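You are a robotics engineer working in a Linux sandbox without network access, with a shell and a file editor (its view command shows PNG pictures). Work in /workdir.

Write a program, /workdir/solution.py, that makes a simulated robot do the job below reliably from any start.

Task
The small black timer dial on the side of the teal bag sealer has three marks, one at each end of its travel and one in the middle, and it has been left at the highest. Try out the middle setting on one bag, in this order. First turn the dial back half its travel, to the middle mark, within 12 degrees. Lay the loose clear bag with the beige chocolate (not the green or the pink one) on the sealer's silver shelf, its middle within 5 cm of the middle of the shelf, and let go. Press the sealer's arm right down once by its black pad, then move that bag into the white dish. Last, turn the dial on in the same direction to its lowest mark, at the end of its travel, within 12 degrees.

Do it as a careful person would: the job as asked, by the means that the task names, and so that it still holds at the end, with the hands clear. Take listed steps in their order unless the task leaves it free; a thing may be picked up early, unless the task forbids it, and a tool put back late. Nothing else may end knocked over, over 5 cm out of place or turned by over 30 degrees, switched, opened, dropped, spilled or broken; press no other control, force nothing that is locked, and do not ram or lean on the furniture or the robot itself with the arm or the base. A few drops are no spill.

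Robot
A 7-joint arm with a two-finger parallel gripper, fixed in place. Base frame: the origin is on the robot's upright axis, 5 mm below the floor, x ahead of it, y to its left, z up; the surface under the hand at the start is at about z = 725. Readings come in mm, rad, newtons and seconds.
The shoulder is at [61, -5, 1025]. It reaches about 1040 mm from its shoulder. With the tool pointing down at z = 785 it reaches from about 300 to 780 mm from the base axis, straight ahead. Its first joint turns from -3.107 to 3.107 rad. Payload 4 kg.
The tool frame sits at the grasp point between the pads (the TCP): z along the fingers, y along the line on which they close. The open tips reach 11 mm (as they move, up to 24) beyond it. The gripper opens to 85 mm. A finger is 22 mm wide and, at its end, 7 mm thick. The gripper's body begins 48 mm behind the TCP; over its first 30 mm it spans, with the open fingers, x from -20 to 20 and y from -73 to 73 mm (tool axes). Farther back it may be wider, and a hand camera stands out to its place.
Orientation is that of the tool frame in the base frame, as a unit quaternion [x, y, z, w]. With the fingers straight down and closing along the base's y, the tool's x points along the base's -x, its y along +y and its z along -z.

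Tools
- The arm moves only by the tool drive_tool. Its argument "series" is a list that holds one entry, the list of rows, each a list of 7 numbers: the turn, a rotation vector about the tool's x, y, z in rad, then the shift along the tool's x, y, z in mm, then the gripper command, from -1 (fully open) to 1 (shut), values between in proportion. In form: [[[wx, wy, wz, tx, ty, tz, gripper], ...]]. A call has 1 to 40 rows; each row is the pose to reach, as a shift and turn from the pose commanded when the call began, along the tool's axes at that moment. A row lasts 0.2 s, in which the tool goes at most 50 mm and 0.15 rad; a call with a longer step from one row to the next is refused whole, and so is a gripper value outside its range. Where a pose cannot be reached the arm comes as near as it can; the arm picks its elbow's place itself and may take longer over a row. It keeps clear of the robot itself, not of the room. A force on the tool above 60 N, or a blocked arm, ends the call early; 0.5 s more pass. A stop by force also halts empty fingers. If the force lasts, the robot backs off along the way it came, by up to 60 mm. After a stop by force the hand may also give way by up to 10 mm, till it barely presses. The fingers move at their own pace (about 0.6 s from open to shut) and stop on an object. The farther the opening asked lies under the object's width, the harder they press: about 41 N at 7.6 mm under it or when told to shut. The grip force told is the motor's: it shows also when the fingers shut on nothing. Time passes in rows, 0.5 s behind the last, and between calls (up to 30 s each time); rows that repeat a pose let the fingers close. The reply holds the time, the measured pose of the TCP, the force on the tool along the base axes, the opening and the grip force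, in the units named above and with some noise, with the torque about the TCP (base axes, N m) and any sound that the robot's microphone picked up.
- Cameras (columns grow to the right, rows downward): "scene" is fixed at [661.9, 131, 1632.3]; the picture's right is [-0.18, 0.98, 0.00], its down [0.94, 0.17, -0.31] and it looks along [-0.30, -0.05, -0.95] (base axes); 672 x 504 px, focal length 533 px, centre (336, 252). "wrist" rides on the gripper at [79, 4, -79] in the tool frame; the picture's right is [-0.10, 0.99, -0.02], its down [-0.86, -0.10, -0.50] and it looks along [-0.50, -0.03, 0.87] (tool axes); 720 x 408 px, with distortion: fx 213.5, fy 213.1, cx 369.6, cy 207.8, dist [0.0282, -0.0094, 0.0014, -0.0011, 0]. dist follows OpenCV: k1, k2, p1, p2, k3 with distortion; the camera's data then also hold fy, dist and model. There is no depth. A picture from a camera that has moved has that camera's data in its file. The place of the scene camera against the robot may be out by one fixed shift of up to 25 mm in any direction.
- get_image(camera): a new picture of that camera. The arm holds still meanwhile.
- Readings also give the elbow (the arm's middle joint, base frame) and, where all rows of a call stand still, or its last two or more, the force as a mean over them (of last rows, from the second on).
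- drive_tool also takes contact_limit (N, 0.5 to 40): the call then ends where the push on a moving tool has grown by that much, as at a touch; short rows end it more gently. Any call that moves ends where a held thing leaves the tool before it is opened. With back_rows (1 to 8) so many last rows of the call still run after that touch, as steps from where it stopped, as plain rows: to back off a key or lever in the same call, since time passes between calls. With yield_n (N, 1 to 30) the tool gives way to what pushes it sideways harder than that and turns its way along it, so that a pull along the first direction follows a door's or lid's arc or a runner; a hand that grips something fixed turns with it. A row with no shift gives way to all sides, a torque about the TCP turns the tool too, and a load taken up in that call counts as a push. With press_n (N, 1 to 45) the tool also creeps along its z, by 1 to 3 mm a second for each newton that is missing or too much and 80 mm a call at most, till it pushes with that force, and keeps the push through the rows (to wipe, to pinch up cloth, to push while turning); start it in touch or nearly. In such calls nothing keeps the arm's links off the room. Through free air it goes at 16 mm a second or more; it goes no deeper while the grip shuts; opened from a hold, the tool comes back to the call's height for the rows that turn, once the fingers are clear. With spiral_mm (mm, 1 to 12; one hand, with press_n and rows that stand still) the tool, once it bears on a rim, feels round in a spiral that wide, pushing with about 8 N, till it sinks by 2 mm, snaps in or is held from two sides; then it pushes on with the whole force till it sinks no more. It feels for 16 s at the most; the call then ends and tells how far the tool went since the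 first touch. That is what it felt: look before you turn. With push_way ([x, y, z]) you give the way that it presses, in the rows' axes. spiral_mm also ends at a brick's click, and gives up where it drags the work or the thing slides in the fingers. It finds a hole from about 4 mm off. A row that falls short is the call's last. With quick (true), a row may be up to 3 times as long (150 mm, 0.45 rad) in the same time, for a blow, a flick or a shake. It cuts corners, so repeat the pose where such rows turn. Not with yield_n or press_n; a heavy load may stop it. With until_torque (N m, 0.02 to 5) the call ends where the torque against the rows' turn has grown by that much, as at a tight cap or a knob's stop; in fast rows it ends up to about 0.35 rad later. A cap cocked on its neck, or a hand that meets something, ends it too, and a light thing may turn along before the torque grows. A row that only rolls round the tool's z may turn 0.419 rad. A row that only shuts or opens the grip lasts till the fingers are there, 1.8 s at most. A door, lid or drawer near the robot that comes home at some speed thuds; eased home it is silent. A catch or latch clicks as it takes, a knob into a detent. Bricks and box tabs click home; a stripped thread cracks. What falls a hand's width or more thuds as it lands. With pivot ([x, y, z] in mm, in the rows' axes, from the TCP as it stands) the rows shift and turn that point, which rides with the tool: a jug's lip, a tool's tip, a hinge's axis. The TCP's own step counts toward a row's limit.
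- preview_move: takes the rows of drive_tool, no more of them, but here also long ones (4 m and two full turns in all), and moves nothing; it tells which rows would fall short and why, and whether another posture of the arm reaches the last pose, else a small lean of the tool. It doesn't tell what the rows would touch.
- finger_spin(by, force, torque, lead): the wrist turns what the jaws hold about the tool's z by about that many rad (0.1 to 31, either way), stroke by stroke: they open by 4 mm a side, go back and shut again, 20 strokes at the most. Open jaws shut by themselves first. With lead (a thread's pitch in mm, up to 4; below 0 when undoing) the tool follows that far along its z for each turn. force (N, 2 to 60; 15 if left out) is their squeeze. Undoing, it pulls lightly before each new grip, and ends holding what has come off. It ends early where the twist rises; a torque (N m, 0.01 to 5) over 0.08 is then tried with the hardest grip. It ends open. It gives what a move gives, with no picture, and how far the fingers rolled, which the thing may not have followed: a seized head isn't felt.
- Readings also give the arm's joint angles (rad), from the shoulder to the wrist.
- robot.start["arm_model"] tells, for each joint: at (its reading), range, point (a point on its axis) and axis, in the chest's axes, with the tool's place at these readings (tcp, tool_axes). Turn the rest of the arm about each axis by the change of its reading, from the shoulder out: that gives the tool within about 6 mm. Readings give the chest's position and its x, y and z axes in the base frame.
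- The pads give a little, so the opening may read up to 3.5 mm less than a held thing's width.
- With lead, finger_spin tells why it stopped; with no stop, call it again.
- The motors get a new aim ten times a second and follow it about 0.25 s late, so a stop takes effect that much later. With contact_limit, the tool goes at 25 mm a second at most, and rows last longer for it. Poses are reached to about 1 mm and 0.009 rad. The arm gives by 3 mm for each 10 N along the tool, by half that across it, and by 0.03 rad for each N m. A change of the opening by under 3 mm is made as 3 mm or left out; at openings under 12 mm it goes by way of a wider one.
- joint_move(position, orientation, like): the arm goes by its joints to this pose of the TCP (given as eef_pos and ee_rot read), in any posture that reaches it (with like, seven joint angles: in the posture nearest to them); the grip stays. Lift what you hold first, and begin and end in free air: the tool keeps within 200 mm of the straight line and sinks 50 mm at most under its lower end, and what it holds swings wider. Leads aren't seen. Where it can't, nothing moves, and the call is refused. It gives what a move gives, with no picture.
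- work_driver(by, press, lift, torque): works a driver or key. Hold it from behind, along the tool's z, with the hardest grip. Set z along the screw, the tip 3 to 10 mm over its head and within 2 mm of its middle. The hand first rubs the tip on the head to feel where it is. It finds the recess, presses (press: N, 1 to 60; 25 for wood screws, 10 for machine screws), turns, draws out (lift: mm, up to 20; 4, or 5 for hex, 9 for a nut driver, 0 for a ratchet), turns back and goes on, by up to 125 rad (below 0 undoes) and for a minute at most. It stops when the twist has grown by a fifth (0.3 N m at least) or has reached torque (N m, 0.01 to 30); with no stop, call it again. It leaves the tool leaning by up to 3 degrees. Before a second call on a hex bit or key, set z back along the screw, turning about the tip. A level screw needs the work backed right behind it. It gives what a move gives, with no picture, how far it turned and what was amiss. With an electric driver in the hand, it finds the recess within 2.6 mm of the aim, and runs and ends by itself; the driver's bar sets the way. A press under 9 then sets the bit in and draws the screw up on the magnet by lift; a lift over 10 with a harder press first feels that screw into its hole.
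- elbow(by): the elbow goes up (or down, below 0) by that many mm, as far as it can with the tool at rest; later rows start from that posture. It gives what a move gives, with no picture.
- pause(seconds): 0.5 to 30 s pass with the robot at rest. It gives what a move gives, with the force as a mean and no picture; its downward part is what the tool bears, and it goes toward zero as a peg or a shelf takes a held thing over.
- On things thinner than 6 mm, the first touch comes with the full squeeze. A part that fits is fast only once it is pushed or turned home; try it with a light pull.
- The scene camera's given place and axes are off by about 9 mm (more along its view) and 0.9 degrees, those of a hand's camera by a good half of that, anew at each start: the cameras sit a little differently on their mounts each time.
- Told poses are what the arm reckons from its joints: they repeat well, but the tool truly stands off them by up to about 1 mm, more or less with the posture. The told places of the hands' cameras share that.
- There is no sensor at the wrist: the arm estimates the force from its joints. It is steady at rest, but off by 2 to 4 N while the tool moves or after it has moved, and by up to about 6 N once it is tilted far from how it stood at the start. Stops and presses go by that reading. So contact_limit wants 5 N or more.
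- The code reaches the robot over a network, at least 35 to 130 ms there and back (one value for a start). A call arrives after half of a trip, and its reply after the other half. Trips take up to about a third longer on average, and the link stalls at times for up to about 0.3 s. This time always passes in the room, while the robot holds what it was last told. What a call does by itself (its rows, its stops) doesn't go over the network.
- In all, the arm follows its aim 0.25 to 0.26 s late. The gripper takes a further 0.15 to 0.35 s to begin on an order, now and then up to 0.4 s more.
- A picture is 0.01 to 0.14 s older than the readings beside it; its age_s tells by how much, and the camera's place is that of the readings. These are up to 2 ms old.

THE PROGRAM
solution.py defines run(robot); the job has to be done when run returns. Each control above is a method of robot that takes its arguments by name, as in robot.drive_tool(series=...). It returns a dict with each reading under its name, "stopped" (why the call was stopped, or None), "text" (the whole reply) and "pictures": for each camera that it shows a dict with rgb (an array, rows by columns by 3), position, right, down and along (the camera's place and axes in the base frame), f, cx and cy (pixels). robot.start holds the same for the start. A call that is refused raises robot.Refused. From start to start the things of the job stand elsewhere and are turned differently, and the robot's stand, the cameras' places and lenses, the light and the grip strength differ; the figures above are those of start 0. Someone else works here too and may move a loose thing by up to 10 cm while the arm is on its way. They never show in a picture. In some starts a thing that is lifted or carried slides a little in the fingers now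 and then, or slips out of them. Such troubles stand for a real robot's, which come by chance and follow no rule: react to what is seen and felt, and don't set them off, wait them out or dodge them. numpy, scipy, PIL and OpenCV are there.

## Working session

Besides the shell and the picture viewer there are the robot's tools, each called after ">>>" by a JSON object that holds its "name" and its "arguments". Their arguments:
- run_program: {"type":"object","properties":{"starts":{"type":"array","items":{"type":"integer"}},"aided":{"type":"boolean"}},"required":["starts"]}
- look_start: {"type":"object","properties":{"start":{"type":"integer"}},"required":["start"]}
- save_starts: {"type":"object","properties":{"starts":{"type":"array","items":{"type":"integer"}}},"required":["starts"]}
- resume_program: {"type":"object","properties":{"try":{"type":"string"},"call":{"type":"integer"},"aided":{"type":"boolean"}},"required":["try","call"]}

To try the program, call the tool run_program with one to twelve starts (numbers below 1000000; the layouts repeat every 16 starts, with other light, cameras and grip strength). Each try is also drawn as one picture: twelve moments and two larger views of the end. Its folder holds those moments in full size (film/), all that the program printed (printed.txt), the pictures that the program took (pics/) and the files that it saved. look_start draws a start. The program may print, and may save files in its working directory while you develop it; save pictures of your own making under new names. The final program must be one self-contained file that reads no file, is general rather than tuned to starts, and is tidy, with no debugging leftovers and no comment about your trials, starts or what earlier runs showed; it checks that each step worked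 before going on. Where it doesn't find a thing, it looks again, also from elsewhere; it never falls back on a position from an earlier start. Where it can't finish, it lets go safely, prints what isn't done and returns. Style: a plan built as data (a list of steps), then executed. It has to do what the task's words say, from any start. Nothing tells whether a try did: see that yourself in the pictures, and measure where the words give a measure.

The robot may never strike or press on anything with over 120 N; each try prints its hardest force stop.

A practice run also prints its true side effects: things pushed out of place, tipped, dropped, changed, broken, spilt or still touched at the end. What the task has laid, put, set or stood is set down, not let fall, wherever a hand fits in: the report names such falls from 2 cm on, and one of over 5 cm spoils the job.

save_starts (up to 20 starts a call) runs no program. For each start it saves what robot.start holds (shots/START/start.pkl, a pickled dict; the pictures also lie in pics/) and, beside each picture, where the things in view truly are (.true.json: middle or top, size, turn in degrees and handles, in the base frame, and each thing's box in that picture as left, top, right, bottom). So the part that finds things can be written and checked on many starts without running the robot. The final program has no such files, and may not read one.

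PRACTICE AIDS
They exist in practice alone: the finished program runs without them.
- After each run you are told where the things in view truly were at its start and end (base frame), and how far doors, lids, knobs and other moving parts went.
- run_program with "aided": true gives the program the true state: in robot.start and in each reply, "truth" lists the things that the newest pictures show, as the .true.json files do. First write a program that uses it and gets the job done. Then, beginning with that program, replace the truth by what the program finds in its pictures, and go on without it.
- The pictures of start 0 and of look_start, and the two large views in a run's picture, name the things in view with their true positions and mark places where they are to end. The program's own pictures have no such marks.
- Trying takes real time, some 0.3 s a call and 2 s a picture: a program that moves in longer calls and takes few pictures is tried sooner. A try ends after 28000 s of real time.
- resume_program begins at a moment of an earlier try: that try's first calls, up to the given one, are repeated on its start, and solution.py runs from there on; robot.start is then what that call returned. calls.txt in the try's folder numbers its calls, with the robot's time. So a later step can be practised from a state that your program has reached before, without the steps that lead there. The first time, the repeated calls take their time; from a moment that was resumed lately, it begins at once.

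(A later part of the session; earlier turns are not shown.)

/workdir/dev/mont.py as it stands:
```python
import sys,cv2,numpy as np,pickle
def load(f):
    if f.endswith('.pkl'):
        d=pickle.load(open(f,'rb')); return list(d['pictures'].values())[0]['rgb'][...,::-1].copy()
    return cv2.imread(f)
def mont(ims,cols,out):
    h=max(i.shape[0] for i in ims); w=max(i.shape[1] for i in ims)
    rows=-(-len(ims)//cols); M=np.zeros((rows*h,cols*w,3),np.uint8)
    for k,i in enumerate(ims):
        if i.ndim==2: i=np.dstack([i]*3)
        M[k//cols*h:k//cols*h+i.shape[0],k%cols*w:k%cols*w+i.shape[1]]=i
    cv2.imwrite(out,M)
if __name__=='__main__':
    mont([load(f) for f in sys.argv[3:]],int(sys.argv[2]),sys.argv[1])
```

```bash
cd /workdir; cat runs/004_start2/printed.txt | sed "s/\['mean force'[^]]*\]//; s/\['stops so[^]]*\]//; s/; the commanded.*//; s/'handles.*'now'/now/; s/'box.*//; s/ T \[[^]]*\]//; s/  */ /g" | cut -c1-200 | head -85
```

```text
go [581.5 316.4 871. ] t 2.7 at [580.4, 316.6, 870.8] F [-0.4, -0.4, 1.4] w 35.7 0.2 q [0.79 0.65 0.17 1.68 0.4 0.44 2.19] None []
go [625.1 319.1 802.4] t 4.1 at [625.8, 319.3, 801.9] F [0.8, 0.3, 1.3] w 35.7 0.0 q [0.74 0.83 0.18 1.58 0.38 0.35 2.22] None []
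go [640.1 304. 772.3] t 5.7 at [639.8, 303.4, 773.0] F [1.0, -2.2, -0.7] w 35.7 0.0 q [ 0.21 0.9 -0.27 1.74 0.42 -0.08 2.35] None []
go [653.5 316.1 748.3] t 6.9 at [641.3, 304.7, 772.8] F [1.4, -0.2, -0.4] w 35.7 0.1 q [ 0.21 0.9 -0.27 1.74 0.42 -0.08 2.35] stopped in row 2: the force on the tool changed by as much as was asked
go [653.5 316.1 748.3] t 7.7 at [654.7, 315.6, 772.1] F [-8.5, -6.0, 35.2] w 36.0 0.4 q [ 0.28 0.92 -0.22 1.68 0.4 -0.05 2.33] None []
go [653.5 316.1 748.3] t 8.9 at [651.1, 322.7, 773.6] F [-2.0, 6.4, 2.4] w 0.0 0.1 q [ 0.31 0.91 -0.2 1.66 0.4 0. 2.3 ] stopped in row 2: the force on the tool passed its limit at 68 N (the readings a
turn [652.9 325.7 748.3] t 11.4 at [655.5, 317.3, 761.8] F [-3.1, -3.3, 2.6] w 0.0 22.5 q [0.6 0.92 0.11 1.6 0.39 0.11 2.24] stopped in row 8: the held thing left the tool
{'name': 'sealer timer dial', 'centre': [683.0, 327.0, 738.0], now: 50.0, 'shut_open': [-50.0, 50.0]}
go [655.5 317.3 761.8] t 14.1 at [655.2, 317.1, 762.0] F [1.6, -0.9, 0.6] w 34.0 0.0 q [0.6 0.91 0.1 1.6 0.39 0.11 2.24] None 
go [638.1 336. 772.3] t 15.7 at [640.5, 336.2, 773.0] F [0.2, 0.1, 2.7] w 34.0 0.0 q [0.96 1.1 0.33 1.18 0.47 0.84 2.18] None 
go [625.1 319.1 802.4] t 17.1 at [624.3, 320.6, 803.0] F [-1.1, -1.9, -1.1] w 34.0 0.1 q [0.74 0.83 0.17 1.57 0.4 0.36 2.2 ] None 
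{'name': 'sealer timer dial', 'centre': [683.0, 327.0, 738.0], now: 50.0, 'shut_open': [-50.0, 50.0]}
go [581.5 316.4 871. ] t 18.7 at [582.2, 316.1, 870.3] F [-0.1, 1.4, -1.0] w 34.0 0.0 q [ 0.48 0.87 -0.14 1.09 0.11 1.19 2.59] None 
jm None t 26.5 at [503.7, 369.6, 835.3] F [-1.2, 1.8, -0.7] w 34.0 0.1 q [ 1.13 0.96 0.89 1.32 2.38 -1.2 2.42] None 
go [503.9 369.7 775. ] t 27.8 at [503.6, 369.8, 774.6] F [-1.9, 0.3, 0.3] w 63.9 0.0 q [ 1.11 1.05 0.84 1.35 2.34 -1.1 2.44] None 
go [503.9 369.7 735. ] t 30.1 at [503.8, 369.4, 735.1] F [-3.2, 0.8, 2.2] w 63.9 0.0 q [ 1.09 1.1 0.79 1.37 2.3 -1.03 2.47] None 
go [503.9 369.7 735. ] t 32.5 at [504.6, 370.0, 736.1] F [-2.0, -2.0, 4.8] w 38.8 28.5 q [ 1.09 1.1 0.79 1.37 2.3 -1.02 2.47] None 
go [503.9 369.7 755. ] t 33.6 at [502.9, 368.9, 753.8] F [-0.2, 1.1, -0.5] w 38.8 28.1 q [ 1.1 1.07 0.8 1.37 2.33 -1.05 2.46] None 
{'name': 'filled almond bag', 'centre': [484.0, 380.0, 733.0], 'size': [50.0, 128.0, 8.0], 'yaw': 59.0, 'tilt': 0, 'foot_top_z': [729.0, 738.0]}
go [502.9 368.9 853.8] t 35.6 at [503.7, 370.1, 852.7] F [-1.6, 1.3, 2.3] w 38.8 28.4 q [ 1.12 0.93 0.88 1.3 2.42 -1.23 2.39] None 
jm None t 43.0 at [557.4, 220.0, 861.2] F [-2.5, 0.0, -0.1] w 38.8 28.1 q [ 1.03 1.07 1.33 1.44 2.11 -1.43 0.37] None 
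go [577.5 220.9 805. ] t 44.0 at [578.1, 220.6, 805.2] F [-1.1, 1.0, 1.1] w 38.8 28.7 q [ 0.98 1.17 1.27 1.42 2.02 -1.36 0.39] None 
go [641.3 224.9 805. ] t 45.6 at [640.8, 224.9, 804.3] F [-1.2, 0.8, 0.0] w 38.8 28.5 q [ 0.83 1.22 1.24 1.13 2.03 -1.43 0.28] None 
go [641.3 224.9 790. ] t 47.1 at [641.4, 225.6, 791.6] F [-3.2, 1.6, 1.8] w 38.8 28.0 q [ 0.82 1.24 1.22 1.13 2.02 -1.42 0.27] stopped in row 3: the force on the tool changed by as much as was asked
go [641.4 225.6 791.6] t 49.0 at [641.3, 225.6, 791.6] F [-2.7, 1.4, 1.5] w 63.9 0.0 q [ 0.82 1.24 1.22 1.13 2.02 -1.42 0.28] None 
go [641.3 224.9 810. ] t 49.8 at [641.0, 224.7, 810.4] F [-1.3, 0.1, 0.0] w 63.9 0.1 q [ 0.82 1.22 1.23 1.12 2.04 -1.44 0.27] None 
go [587.4 221.5 861. ] t 50.8 at [587.2, 221.5, 860.9] F [-1.8, -0.9, 0.0] w 63.6 0.0 q [ 0.95 1.09 1.28 1.31 2.12 -1.45 0.33] None 
{'name': 'filled almond bag', 'centre': [662.0, 227.0, 771.0], 'size': [50.0, 128.0, 8.0], 'yaw': -86.0, 'tilt': 0, 'foot_top_z': [766.0, 775.0]}
go [583.7 281.4 981. ] t 52.5 at [584.4, 282.3, 981.1] F [-1.4, -1.2, -0.7] w 0.0 23.3 q [ 1.28 0.93 1.52 1.46 2.12 -1.26 0.25] None 
go [704.7 297.4 957.3] t 53.9 at [704.6, 296.0, 956.2] F [-1.6, -1.1, 0.6] w 0.0 23.5 q [ 0.95 1.09 1.4 1. 2.04 -1.35 0.1 ] None 
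go [703.9 309.4 924.4] t 55.3 at [703.7, 310.5, 924.3] F [0.4, -1.7, -0.3] w 0.0 23.1 q [ 0.97 1.13 1.37 1.03 2.02 -1.29 0.09] None 
go [703.7 312.9 915.8] t 56.7 at [704.8, 311.2, 920.1] F [-1.4, -4.3, 6.8] w 0.0 23.5 q [ 0.97 1.13 1.37 1.04 2.01 -1.28 0.1 ] None 
19 -20.0
go [703.5 316.3 907.9] t 58.4 at [704.6, 315.8, 911.3] F [0.9, -2.3, 8.4] w 0.0 23.0 q [ 0.98 1.15 1.36 1.04 2.01 -1.27 0.09] None 
17 -17.7
go [703.2 320.9 895.9] t 60.3 at [704.4, 321.0, 897.8] F [2.6, -1.9, 11.6] w 0.0 23.0 q [ 0.99 1.16 1.35 1.05 2. -1.24 0.09] None 
14 -14.3
go [702.9 326.1 879.5] t 62.2 at [704.7, 326.0, 881.4] F [5.5, -1.0, 11.9] w 0.0 23.8 q [ 0.99 1.18 1.34 1.06 1.98 -1.22 0.09] None 
10 -10.4
go [702.6 330.2 862.8] t 64.1 at [700.5, 330.4, 863.1] F [0.1, -1.6, 15.2] w 0.0 23.1 q [ 1. 1.21 1.32 1.07 1.98 -1.2 0.08] None 
6 -6.3
go [702.5 332.4 850.1] t 65.8 at [700.5, 332.8, 850.6] F [-3.5, -0.7, 14.8] w 0.0 19.1 q [ 1. 1.22 1.31 1.07 1.97 -1.18 0.08] None 
3 -3.3
go [702.5 333. 845.9] t 67.3 at [700.3, 333.7, 845.8] F [-10.2, -3.5, 15.3] w 0.0 19.8 q [ 1.01 1.24 1.33 1.08 1.95 -1.18 0.09] None 
2 -2.1
go [702.4 333.5 841.6] t 68.6 at [700.4, 334.4, 840.7] F [-10.9, -6.4, 16.8] w 0.0 18.8 q [ 1. 1.24 1.32 1.08 1.94 -1.18 0.1 ] None 
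1 -1.0
go [702.4 334. 837.4] t 69.9 at [700.5, 334.5, 838.8] F [-15.6, -4.1, 19.4] w 0.0 19.1 q [ 1. 1.25 1.32 1.08 1.94 -1.18 0.09] None 
0 -0.5
go [702.4 334.2 835.2] t 71.2 at [704.1, 335.5, 838.9] F [-11.7, -2.5, 21.2] w 0.0 18.3 q [ 1.01 1.25 1.32 1.09 1.93 -1.15 0.1 ] None 
-0.5 -0.5
go [702.4 334.4 833.1] t 72.7 at [704.2, 335.5, 838.8] F [-10.9, -1.2, 27.4] w 0.0 19.1 q [ 1. 1.25 1.32 1.08 1.94 -1.16 0.09] None 
-1 -0.5
go [702.4 334.5 830.9] t 74.2 at [704.1, 335.4, 838.8] F [-12.4, -0.9, 35.8] w 0.0 19.0 q [ 1.01 1.25 1.32 1.09 1.93 -1.15 0.1 ] None 
-1.5 -0.5
go [702.3 334.7 828.8] t 75.9 at [704.2, 335.5, 838.7] F [-12.2, -0.2, 46.2] w 0.0 19.1 q [ 1. 1.25 1.32 1.08 1.94 -1.15 0.09] None 
-2 -0.5
pause None t 78.6 at [704.3, 335.5, 838.7] F [-12.2, -0.4, 46.2] w 0.0 18.7 q [ 1. 1.25 1.32 1.08 1.94 -1.15 0.09] None 
up None t 82.3 at [705.2, 291.8, 912.1] F [-1.1, 0.8, 2.3] w 0.0 22.9 q [ 0.94 1.14 1.36 1.03 2.01 -1.31 0.13] None 
go [583.7 281.4 981. ] t 83.9 at [583.6, 281.5, 980.5] F [0.0, 0.2, 0.0] w 63.9 0.0 q [ 1.28 0.94 1.52 1.46 2.12 -1.26 0.24] None 
go [587.4 221.5 861. ] t 85.3 at [587.8, 222.2, 860.4] F [-1.1, 0.6, -1.0] w 63.9 0.0 q [ 0.95 1.09 1.29 1.32 2.11 -1.44 0.33] None 
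{'name': 'filled almond bag', 'centre': [664.0, 229.0, 771.0], 'size': [50.0, 128.0, 8.0], 'yaw': -87.0, 'tilt': 0, 'foot_top_z': [766.0, 775.0]}
go [641.3 224.9 810. ] t 86.3 at [641.1, 223.8, 810.6] F [-1.9, 0.3, 1.9] w 63.9 0.0 q [ 0.82 1.21 1.22 1.12 2.06 -1.44 0.26] None 
go [641.3 224.9 790. ] t 88.0 at [641.6, 225.0, 789.3] F [-1.1, 0.9, 0.9] w 63.9 0.1 q [ 0.83 1.24 1.22 1.13 2.02 -1.41 0.27] None 
go [641.6 225. 789.3] t 89.9 at [641.5, 225.4, 791.0] F [-1.3, 1.7, 2.6] w 6.5 27.3 q [ 0.82 1.24 1.22 1.12 2.03 -1.42 0.27] None 
go [641.3 224.9 802. ] t 91.1 at [640.1, 225.4, 794.8] F [0.7, 2.4, -7.0] w 6.5 27.8 q [ 0.82 1.24 1.22 1.11 2.04 -1.44 0.26] None 
go [557.5 219.7 805. ] t 92.7 at [557.8, 219.1, 808.0] F [-2.6, 1.3, 1.2] w 6.5 27.8 q [ 1.01 1.13 1.26 1.48 2.05 -1.34 0.41] None 
go [401.2 214.9 809. ] t 94.9 at [403.0, 215.4, 809.3] F [-0.2, 1.5, 1.4] w 6.5 27.3 q [ 1.35 0.98 1.34 2. 2.05 -1.14 0.61] None 
go [401.2 214.9 749. ] t 96.0 at [401.4, 215.1, 749.1] F [-1.1, 1.4, 0.5] w 6.5 28.6 q [ 1.3 1.09 1.22 2.04 1.89 -1.07 0.71] None 
go [401.2 214.9 739. ] t 97.0 at [401.7, 215.0, 749.0] F [0.8, 1.1, 2.8] w 6.5 28.4 q [ 1.3 1.09 1.22 2.04 1.89 -1.07 0.71] stopped in row 2: the force on the tool changed by as much as was asked
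go [401.7 215. 749. ] t 99.7 at [400.1, 215.5, 748.9] F [-0.9, -0.2, -0.1] w 63.9 0.1 q [ 1.3 1.09 1.22 2.04 1.9 -1.07 0.7 ] None 
go [401.2 214.9 859. ] t 100.9 at [400.8, 214.6, 859.5] F [-0.7, 0.9, 0.4] w 63.9 0.1 q [ 1.4 0.9 1.43 1.96 2.17 -1.22 0.55] None 
{'name': 'filled almond bag', 'centre': [431.0, 230.0, 720.0], 'size': [50.0, 128.0, 8.0], 'yaw': 106.0, 'tilt': 180, 'foot_top_z': [715.0, 724.0]}
go [581.5 316.4 871. ] t 102.8 at [582.1, 316.1, 870.2] F [0.3, -0.5, 0.9] w 36.0 0.0 q [ 1.4 1.11 1.43 1.68 1.87 -0.93 0.33] None 
go [625.1 319.1 802.4] t 104.4 at [623.3, 322.0, 807.2] F [-8.3, -0.6, 10.7] w 36.0 0.0 q [ 1.3 1.22 1.31 1.63 1.7 -0.83 0.42] None 
go [640.1 304. 772.3] t 106.5 at [637.9, 310.9, 786.5] F [-16.2, 3.5, 28.4] w 39.1 5.7 q [ 1.03 1.14 1.09 1.78 1.18 -0.98 0.94] None 
go [653.5 316.1 748.3] t 107.7 at [640.2, 307.8, 792.2] F [-4.3, -6.5, 10.9] w 37.7 0.0 q [ 1.02 1.13 1.08 1.79 1.18 -0.98 0.95] stopped in row 2: the force on the tool changed by as much as was asked
go [653.5 316.1 748.3] t 109.0 at [655.6, 314.6, 790.8] F [-6.3, -5.7, 10.7] w 38.8 4.0 q [ 1.02 1.16 1.08 1.78 1.07 -0.97 0.98] stopped in row 2: the force on the tool passed its limit at 69 N (the r
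go [653.5 316.1 748.3] t 110.4 at [657.4, 316.0, 795.1] F [-9.8, -3.9, 13.9] w 0.0 20.8 q [ 1. 1.14 1.06 1.78 1.07 -0.98 1. ] stopped in row 4: the force on the tool passed its limit at 68 N (the read
turn [652.9 325.7 748.3] t 111.5 at [659.8, 315.2, 798.6] F [-9.6, -5.7, 8.4] w 0.0 21.6 q [ 1. 1.13 1.06 1.76 1.11 -0.97 0.96] stopped in row 2: the force on the tool passed its limit at 78 N (the re
{'name': 'sealer timer dial', 'centre': [614.0, 320.0, 740.0], now: 50.0, 'shut_open': [-50.0, 50.0]}
go [659.8 315.2 798.6] t 114.1 at [658.8, 311.8, 799.4] F [-6.7, -4.6, 3.8] w 34.3 0.0 q [ 1.01 1.13 1.07 1.78 1.09 -0.96 0.99] None 
go [638.1 336. 772.3] t 117.1 at [655.1, 327.1, 807.1] F [-7.4, -8.7, 7.9] w 29.9 0.7 q [ 1.31 1.37 1.41 1.35 2.06 -0.89 -0.02] stopped in row 7: the arm was blocked
go [625.1 319.1 802.4] t 118.5 at [625.5, 324.7, 800.0] F [-1.4, -1.3, 0.8] w 34.0 0.0 q [ 1.27 1.2 1.24 1.56 1.87 -0.79 0.3 ] None 
{'name': 'sealer timer dial', 'centre': [623.0, 340.0, 738.0], now: 50.0, 'shut_open': [-50.0, 50.0]}
```

View /workdir/runs/004_start2/film.png

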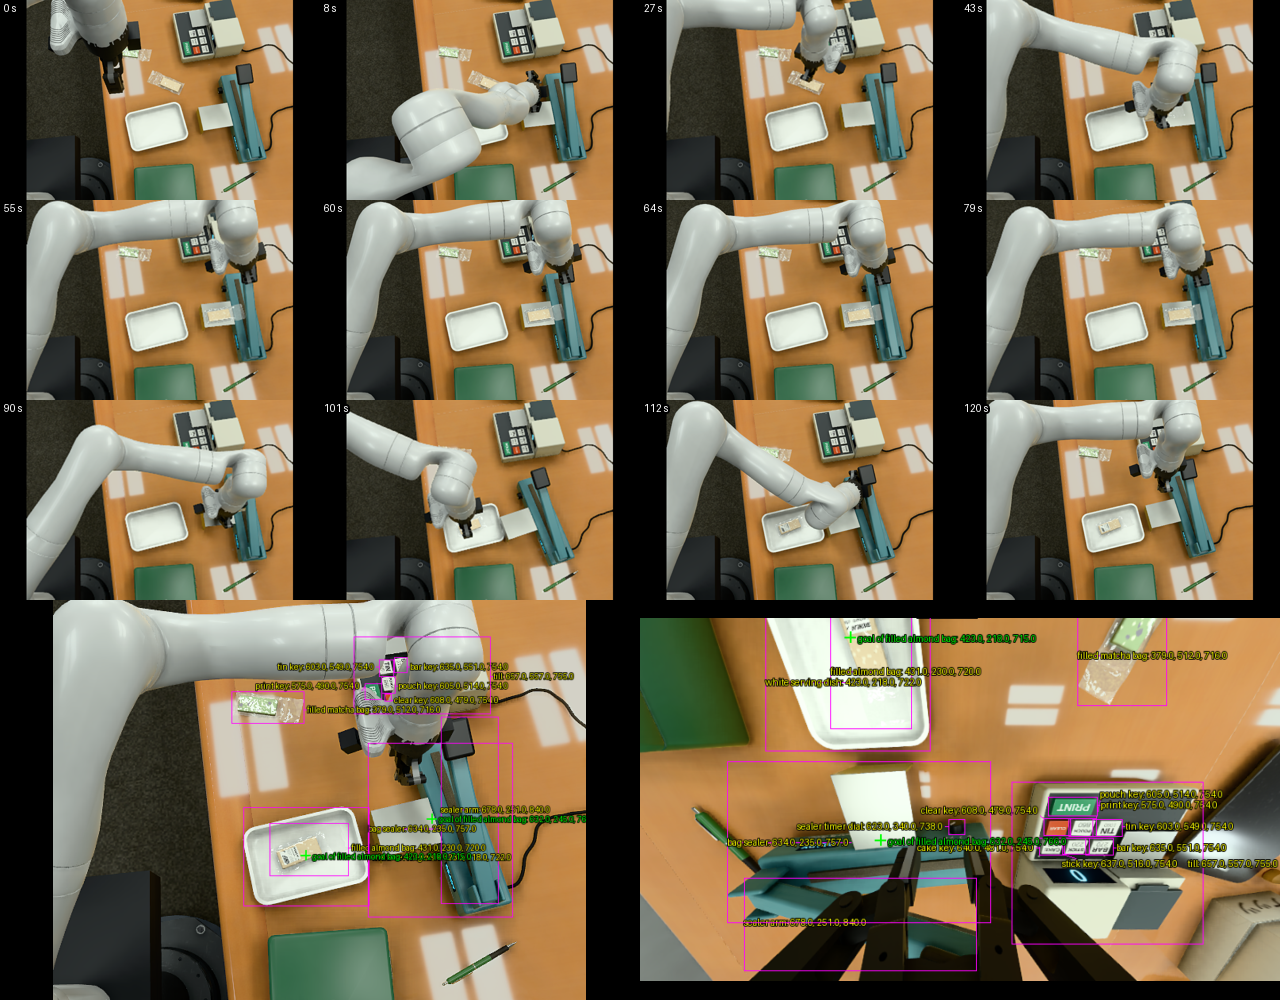

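```bash
cd /workdir; ls runs/004_start2/*.pkl | xargs -n1 basename | tr '\n' ' '; R=runs/004_start2; python3 dev/mont.py dev/m.png 2 $R/01_dialpre_wrist.pkl $R/02_dialat_wrist.pkl $R/*baggrip* $R/*shelfat* $R/*laid* $R/*pressed*
```

```text
00_dialview_wrist.pkl 01_dialpre_wrist.pkl 02_dialat_wrist.pkl 03_dialat_scene.pkl 04_dialgrip_wrist.pkl 05_dialturned_wrist.pkl 06_dialturned_scene.pkl 07_dialview_wrist.pkl 08_bagpre_wrist.pkl 09_bagat_wrist.pkl 10_baggrip_wrist.pkl 11_baglift_wrist.pkl 12_shelfpre_wrist.pkl 13_shelfat_wrist.pkl 14_laid_wrist.pkl 15_padpre_wrist.pkl 16_press_scene.pkl 17_press_scene.pkl 18_press_scene.pkl 19_press_scene.pkl 20_press_scene.pkl 21_press_scene.pkl 22_press_wrist.pkl 23_press_wrist.pkl 24_press_wrist.pkl 25_press_wrist.pkl 26_press_wrist.pkl 27_press_wrist.pkl 28_press_wrist.pkl 29_pressed_wrist.pkl 30_sealed_wrist.pkl 31_dishpre_wrist.pkl 32_dish_wrist.pkl 33_dialview_wrist.pkl 34_dialpre_wrist.pkl 35_dialat_wrist.pkl 36_dialat_scene.pkl 37_dialgrip_wrist.pkl 38_dialturned_wrist.pkl 39_dialturned_scene.pkl 40_dialview_wrist.pkl 
```

View /workdir/dev/m.png

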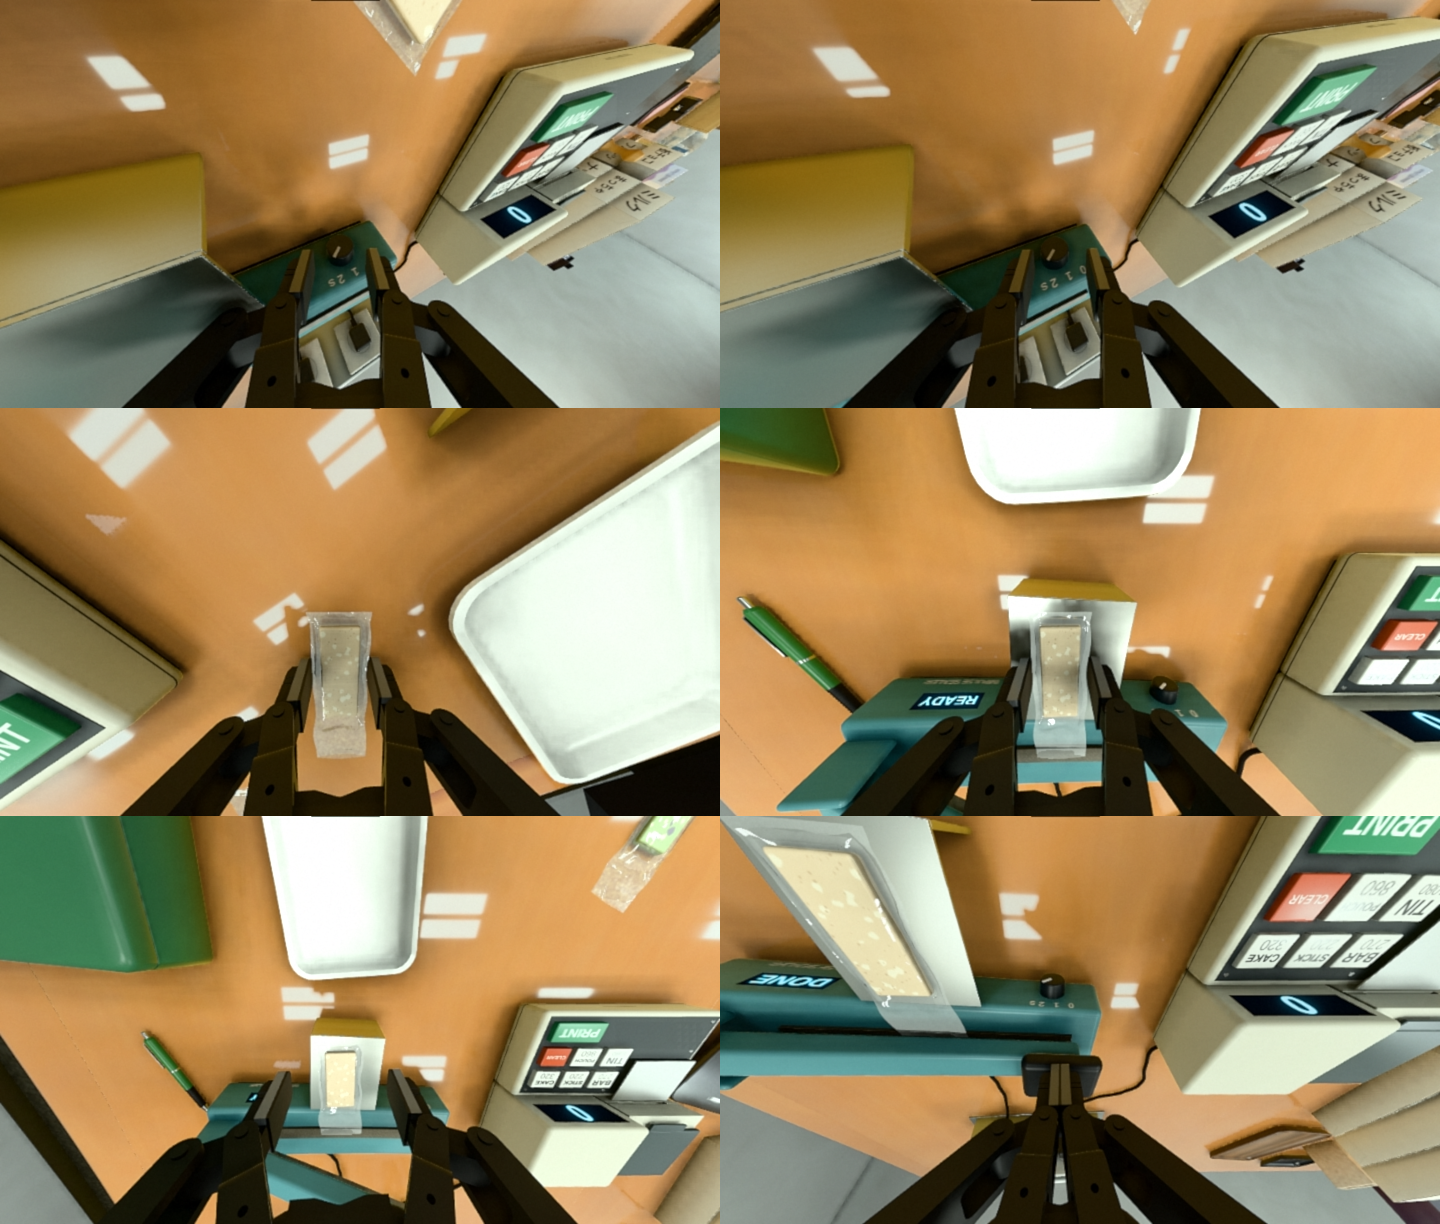

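```bash
cd /workdir; python3 -c "
import sys,glob; sys.path.insert(0,'dev')
from mont import *
R='runs/004_start2/'
fs=sorted(glob.glob(R+'2[2-9]*wrist.pkl'))
a=[cv2.resize(load(f)[130:200,0:180],None,fx=2,fy=2)[::-1,::-1] for f in fs]
top=np.vstack([np.hstack(a[:4]),np.hstack(a[4:])])
bot=np.hstack([load(R+'30_sealed_wrist.pkl'),load(R+'31_dishpre_wrist.pkl')])
b2=np.hstack([load(R+'32_dish_wrist.pkl'),load(R+'15_padpre_wrist.pkl')])
cv2.imwrite('dev/m.png',np.vstack([top,bot,b2]))
d=pickle.load(open('shots/1/start.pkl','rb'))['pictures']['scene']
r=d['along']+d['right']*(404-336)/d['f']+d['down']*(68-252)/d['f']; print(d['position']+r*(745-d['position'][2])/r[2])
"
```

```text
[-48.55617483 192.77406504 745.        ]
```

View /workdir/dev/m.png

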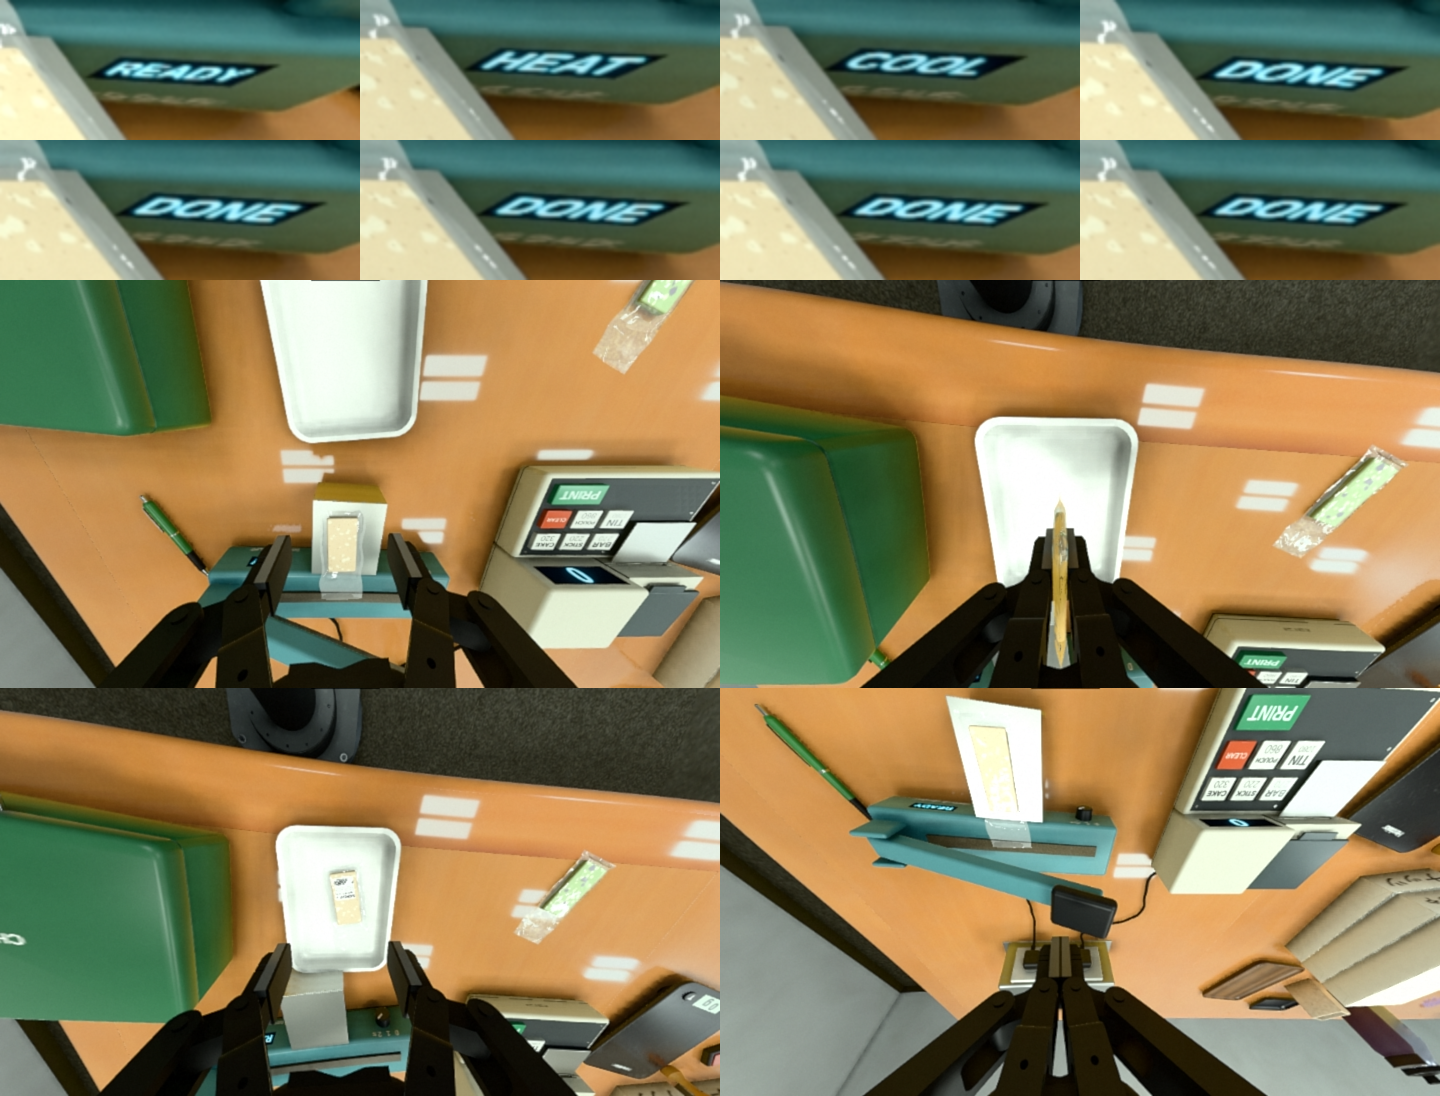

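```bash
cd /workdir; cat > dev/aided.py <<'E'
import numpy as np, pickle
from scipy.spatial.transform import Rotation as Rot
from scipy.optimize import least_squares
DOWN=np.diag([-1.,1,-1])
def rz(a): return Rot.from_euler('z',a,degrees=True).as_matrix()
def ry(a): return Rot.from_euler('y',a,degrees=True).as_matrix()
def rx(a): return Rot.from_euler('x',a,degrees=True).as_matrix()
def wrap(a): return (a+180)%360-180
LOG=open('log.txt','w')
def log(*a): print(*a,file=LOG,flush=True)
class Arm:
    def __init__(s,robot):
        s.r=robot; s.g=-1.; s.T={}; s.take(robot.start); s.n=0; s.cp,s.cR=s.p,s.R; s.m=robot.start['arm_model']
    def take(s,rep):
        if 'eef_pos' in rep: s.last=rep
        for t in rep.get('truth') or []: s.T[t['name']]=t
        return rep
    p=property(lambda s:np.array(s.last['eef_pos'],float))
    R=property(lambda s:Rot.from_quat(s.last['ee_rot']).as_matrix())
    q=property(lambda s:np.array(s.last['joint angles'],float))
    def fk(s,q):
        m=s.m; p=np.array(m['tcp']); R=np.array(m['tool_axes']).T
        for k in range(6,-1,-1):
            Q=Rot.from_rotvec(np.array(m['axis'][k])*(q[k]-m['at'][k])).as_matrix(); c=np.array(m['point'][k])
            p=c+Q@(p-c); R=Q@R
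        return p+s.last['chest position'],R
    def jm(s,q,p=None,R=None):
        if p is None: p,R=s.fk(q)
        s.take(s.r.joint_move(position=list(map(float,p)),orientation=list(map(float,Rot.from_matrix(R).as_quat())),like=list(map(float,q)))); s.cp,s.cR=s.p,s.R
        s.say('jm',p); log('   wanted',np.round(q,2))
    def home(s,p,R):
        az=np.arctan2(p[1],p[0]-60)
        def f(q):
            a,A=s.fk(q); return np.r_[(a-p)/300,Rot.from_matrix(R.T@A).as_rotvec(),q[2]]
        q=least_squares(f,[az,.4,0,1.4,0,1.4,2.6]).x
        if s.q[1]<0:
            c=s.q; s.jm([c[0],0,c[0]-np.arctan2(s.p[1],s.p[0]-60),1.45,0,1.69,c[6]])
        s.jm(q,p,R)
    def path(s,poses,w=None,tag='go',**kw):
        if w is not None: s.g=1-2*w/85.
        rows=[[*map(float,Rot.from_matrix(s.cR.T@Q).as_rotvec()),*map(float,s.cR.T@(q-s.cp)),float(s.g)] for q,Q in poses]
        rep=s.take(s.r.drive_tool(series=[rows],**kw))
        s.cp,s.cR=(s.p,s.R) if rep['stopped'] else poses[-1]
        s.say(tag,poses[-1][0],poses[-1][1]); return rep
    def go(s,p,R=None,w=None,v=40,om=0.13,hold=0,**kw):
        R=s.cR if R is None else R; p=np.array(p,float); p0,R0=s.cp,s.cR
        rv=Rot.from_matrix(R0.T@R).as_rotvec()
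        n=int(max(1,np.ceil(np.linalg.norm(p-p0)/v),np.ceil(np.linalg.norm(rv)/om)))
        poses=[(p0+(p-p0)*k/n,R0@Rot.from_rotvec(rv*k/n).as_matrix()) for k in range(1,n+1)]
        return s.path(poses+poses[-1:]*hold,w,**kw)
    def grip(s,w): return s.path([(s.cp,s.cR)],w,tag='grip')
    def swing(s,p,yaw):
        y0=np.degrees(np.arctan2(-s.cR[0,1],s.cR[1,1])); az=lambda p:np.degrees(np.arctan2(p[1],p[0]-60))
        q7=np.degrees(s.q[6])-(az(p)-az(s.cp)); d=wrap(q7+yaw-y0-8)+8-q7
        n=int(max(1,np.ceil(np.linalg.norm(p-s.cp)/35),np.ceil(abs(d)/7.5)))
        poses=[(s.cp+(p-s.cp)*k/n,rz(y0+d*k/n)@DOWN) for k in range(1,n+1)]
        for k in range(0,n,22): s.path(poses[k:k+22],tag='swing')
    def say(s,tag,p,R=None):
        r=s.last
        log(tag,np.round(p,1),'t',r['time'],'e',np.round(s.p-p,1),None if R is None else round(np.degrees(Rot.from_matrix(R.T@s.R).magnitude()),1),'F',r['force'],'w',r['gripper_width'],r['finger_force'],'q',np.round(r['joint angles'],2),(r['stopped'] or '')[:60],r.get('sound',''))
    def snap(s,tag,cam='wrist'):
        rep=s.take(s.r.get_image(camera=cam))
        pickle.dump(dict(rep,T=dict(s.T),last=s.last if 'pictures' not in s.last else dict(s.last,pictures=None)),open(f'{s.n:02d}_{tag}_{cam}.pkl','wb')); s.n+=1
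    def sealer(s):
        a=s.T['sealer arm']; P=np.array(a['pivot']); H=np.array(a['handles'][0])
        v=(H-P); v[2]=0; v/=np.linalg.norm(v); u=np.array([v[1],-v[0],0])
        S=np.array([u,v,[0,0,1]]).T; O=P.copy(); O[2]-=76
        return O,S,np.degrees(np.arctan2(u[1],u[0]))
def run(robot):
    a=Arm(robot)
    a.home(np.array([400.,150,1060]),rz(-5)@ry(12)@DOWN); a.snap('survey')
    a.go([350,340,1040],rz(20)@ry(12)@DOWN); a.snap('survey')
    a.go([480,300,1020],rz(-25)@ry(12)@DOWN); a.snap('survey')
    O,S,yaw=a.sealer()
    W=lambda *x:O+S@np.array(x,float)
    TH=28
    def dial_pose(roll,back=0):
        R=ry(-TH)@DOWN
        corner=np.array([-38,0,-3.5]); tip=corner+11*R[:,0]; tcp=tip-(23.5+back)*R[:,2]
        return W(0,235,27)+S@rx(roll)@tcp, S@rx(roll)@R
    def dial():
        a.go(W(-150,140,190),S@ry(-15)@DOWN,w=85); a.snap('sealer')
        a.go(*dial_pose(-3,130)); a.snap('sealer')
        a.go(*dial_pose(-3,40),w=31); a.snap('dial')
        for k in range(2):
            r=a.go(*dial_pose(-3),v=8,contact_limit=8); a.snap('dialat')
            if r['stopped']: raise SystemExit
            a.grip(15); a.snap('dialgrip')
            a.path([dial_pose(r) for r in np.linspace(-3,-28,11)[1:]],tag='turn'); a.snap('dialturned'); log(a.last['torque'])
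            if k==0: a.snap('dialturned','scene')
            a.grip(31)
            a.go(*dial_pose(-28,40),v=10); a.snap('dialside')
            a.go(*dial_pose(-3,40)); a.snap('dial'); print('dial',a.T['sealer timer dial']['now'],end=' ')
        a.go(*dial_pose(-3,130))
        a.go(W(-150,235,160),S@DOWN,w=85)
    def bag(): 
        b=a.T['filled almond bag']; log('   bag',b['centre'],b['yaw'],b['tilt']); return b
    def grasp(g,z0):
        g=np.array([g[0],g[1],z0])
        a.go(g+[0,0,40],w=54); a.snap('bagpre')
        a.go(g+[0,0,26],v=10)
        a.go(g+[0,0,14],v=1.5,contact_limit=6); log('   touch',a.p[2]-z0); zt=a.p[2]
        a.go([g[0],g[1],zt+4]); a.snap('bagat')
        a.grip(36); a.snap('baggrip'); h=a.p[2]-z0
        a.go(a.cp+[0,0,12],v=6); a.snap('baglift'); bag(); return h
    dial()
    b=bag(); c=np.array(b['centre']); by=b['yaw']+90; g=c+rz(by)@[-22,0,0]; g[2]=O[2]
    a.swing(g+[0,0,170]+rz(by)@[30,0,0],by); a.snap('bagfar')
    a.go(g+[0,0,90]+rz(by)@[15,0,0]); a.snap('bagnear')
    h=grasp(g,O[2])
    a.go(g+[0,0,110]); a.swing(W(-170,140,110),yaw); a.snap('shelfpre')
    a.go(W(-140,140,55+h+12),S@DOWN); a.go(W(-76,140,55+h+12),v=20); a.snap('shelfover')
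    a.go(W(-76,140,55+h-3),v=2,contact_limit=6); log('   set',a.p[2]-O[2]-55-h)
    a.grip(54); a.go(W(-76,140,55+h+20)); a.go(W(-76,140,130),w=85); a.snap('laid'); a.go(W(-150,140,190)); a.snap('laidfar');bag()
    Rp=S@ry(-20)@DOWN
    def pad(ang,up=0):
        tip=W(0,0,76)+S@rx(ang)@[8,245,24+up]+[0,0,3.8]
        return tip-24*Rp[:,2],Rp
    a.go(W(-130,200,270),Rp,w=0)
    a.go(*pad(20,45)); a.snap('padpre')
    a.go(*pad(20,8),v=15)
    a.path([pad(x) for x in np.linspace(20,4,12)],tag='press'); a.snap('half')
    a.path([pad(x) for x in np.linspace(3,0,4)],tag='press'); a.snap('press')
    for k in range(1,9):
        z=a.p[2]; r=a.go(*pad(0,-2.5*k)); a.snap('press'); log('   arm',a.T['sealer arm']['now'],z-a.p[2])
        if z-a.p[2]<0.7 or r['force'][2]>48: break
    print('pressF',r['force'],end=' ')
    a.take(robot.pause(seconds=2.5)); a.snap('pressed')
    a.path([pad(x) for x in np.linspace(0,21,14)]+[pad(20,25),pad(20,45)],tag='up'); a.snap('padpost')
    a.go(W(-130,200,270),Rp,w=85); a.go(W(-150,140,190),S@DOWN); a.go(W(-76,140,130)); a.snap('laid'); b=bag()
    g=np.array(b['centre'])+rz(b['yaw']+90)@[-22,0,0]
    h=grasp(g,O[2]+55)
    a.go(W(-170,140,110),v=20); a.snap('out')
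    d=a.T['white dish']; dy=(d['yaw']+90+150)%180-150; g=np.array(d['top'])+rz(dy)@[-22,0,0]
    a.swing(g+[0,0,106],dy); a.snap('dishpre'); a.go(g+[0,0,h+8]);a.go(g+[0,0,h-4],v=2,contact_limit=6); log('   set',a.p[2]-g[2]-h)
    a.grip(54); a.go(g+[0,0,60]); a.go(g+[0,0,150]+rz(dy)@[30,0,0],w=85); a.snap('indish'); bag()
    a.swing(W(-170,140,190),yaw)
    dial()
    a.go([450,250,1020],ry(12)@DOWN); a.snap('end')
E
cp dev/aided.py solution.py
```

```text
(no output)
```

>>> {"name": "run_program", "arguments": {"starts": [1], "aided": true}}

```text
start 1: the program ran to its end; ended at 165 s after 147 calls; force stops 0; side effects: none; picture: runs/005_start1/film.png
truly, at the start (base frame, mm): sealer timer dial middle [712.0, 162.0, 748.0], turned to 50.0 degrees (shut -50.0, open 50.0); filled almond bag middle [335.0, 249.0, 725.0], turned 177.0 degrees; sealer shelf top [703.0, 68.0, 776.0], turned -93.0 degrees; sealer arm middle [749.0, 65.0, 850.0], turned to -20.0 degrees (shut -20.0, open 0.0); white dish top [485.0, 114.0, 725.0], turned -161.0 degrees; cash box key middle [387.0, -138.0, 807.0], turned to 0.0 degrees (shut 90.0, open 0.0); cash box lid middle [447.0, -159.0, 807.0], turned to -0.0 degrees (shut 0.0, open 110.0); cash box middle [449.0, -160.0, 756.0], turned -112.0 degrees
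truly, at the end (base frame, mm): sealer timer dial middle [712.0, 162.0, 748.0], turned to -48.9 degrees (shut -50.0, open 50.0); filled almond bag middle [339.0, 248.0, 725.0], turned 177.0 degrees; sealer shelf top [703.0, 68.0, 776.0], turned -93.0 degrees; sealer arm middle [749.0, 65.0, 850.0], turned to -20.0 degrees (shut -20.0, open 0.0); white dish top [485.0, 114.0, 725.0], turned -161.0 degrees; white serving dish middle [485.0, 114.0, 732.0], turned -161.0 degrees; filled matcha bag middle [439.0, 401.0, 725.0], turned -75.0 degrees; print key middle [638.0, 340.0, 763.0], slid to -0.0 (shut 0.0, open 3.0); clear key middle [669.0, 325.0, 763.0], slid to -0.0 (shut 0.0, open 3.0); pouch key middle [671.0, 360.0, 763.0], slid to -0.0 (shut 0.0, open 3.0); cake key middle [701.0, 323.0, 763.0], slid to -0.0 (shut 0.0, open 3.0); tin key middle [673.0, 395.0, 763.0], slid to -0.0 (shut 0.0, open 3.0); stick key middle [703.0, 358.0, 763.0], slid to -0.0 (shut 0.0, open 3.0); bar key middle [705.0, 393.0, 763.0], slid to -0.0 (shut 0.0, open 3.0); till middle [727.0, 397.0, 765.0], turned -93.0 degrees; cash box key middle [387.0, -138.0, 807.0], turned to 0.0 degrees (shut 90.0, open 0.0)
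truly, parts that move: sealer timer dial turns from -50 (shut) to 50 (open) degrees: 50 at the start, -48.9 to 50 on the way, -48.9 at the end; sealer arm turns from -20 (shut) to 0 (open) degrees: -20 at the start, -20 to 0 on the way, -20 at the end; cash box key turns from 90 (shut) to 0 (open) degrees: 0 at the start, 0 to 0 on the way, 0 at the end; cash box lid turns from 0 (shut) to 110 (open) degrees: -0 at the start, -0 to -0 on the way, -0 at the end; print key slides from 0 (shut) to 3 (open) mm: -0 at the start, -0 to -0 on the way, -0 at the end; clear key slides from 0 (shut) to 3 (open) mm: -0 at the start, -0 to -0 on the way, -0 at the end; pouch key slides from 0 (shut) to 3 (open) mm: -0 at the start, -0 to -0 on the way, -0 at the end; tin key slides from 0 (shut) to 3 (open) mm: -0 at the start, -0 to -0 on the way, -0 at the end
dial 25.3 dial 0.5 pressF [-6.2, -1.4, 18.5] dial -24.3 dial -48.9
```

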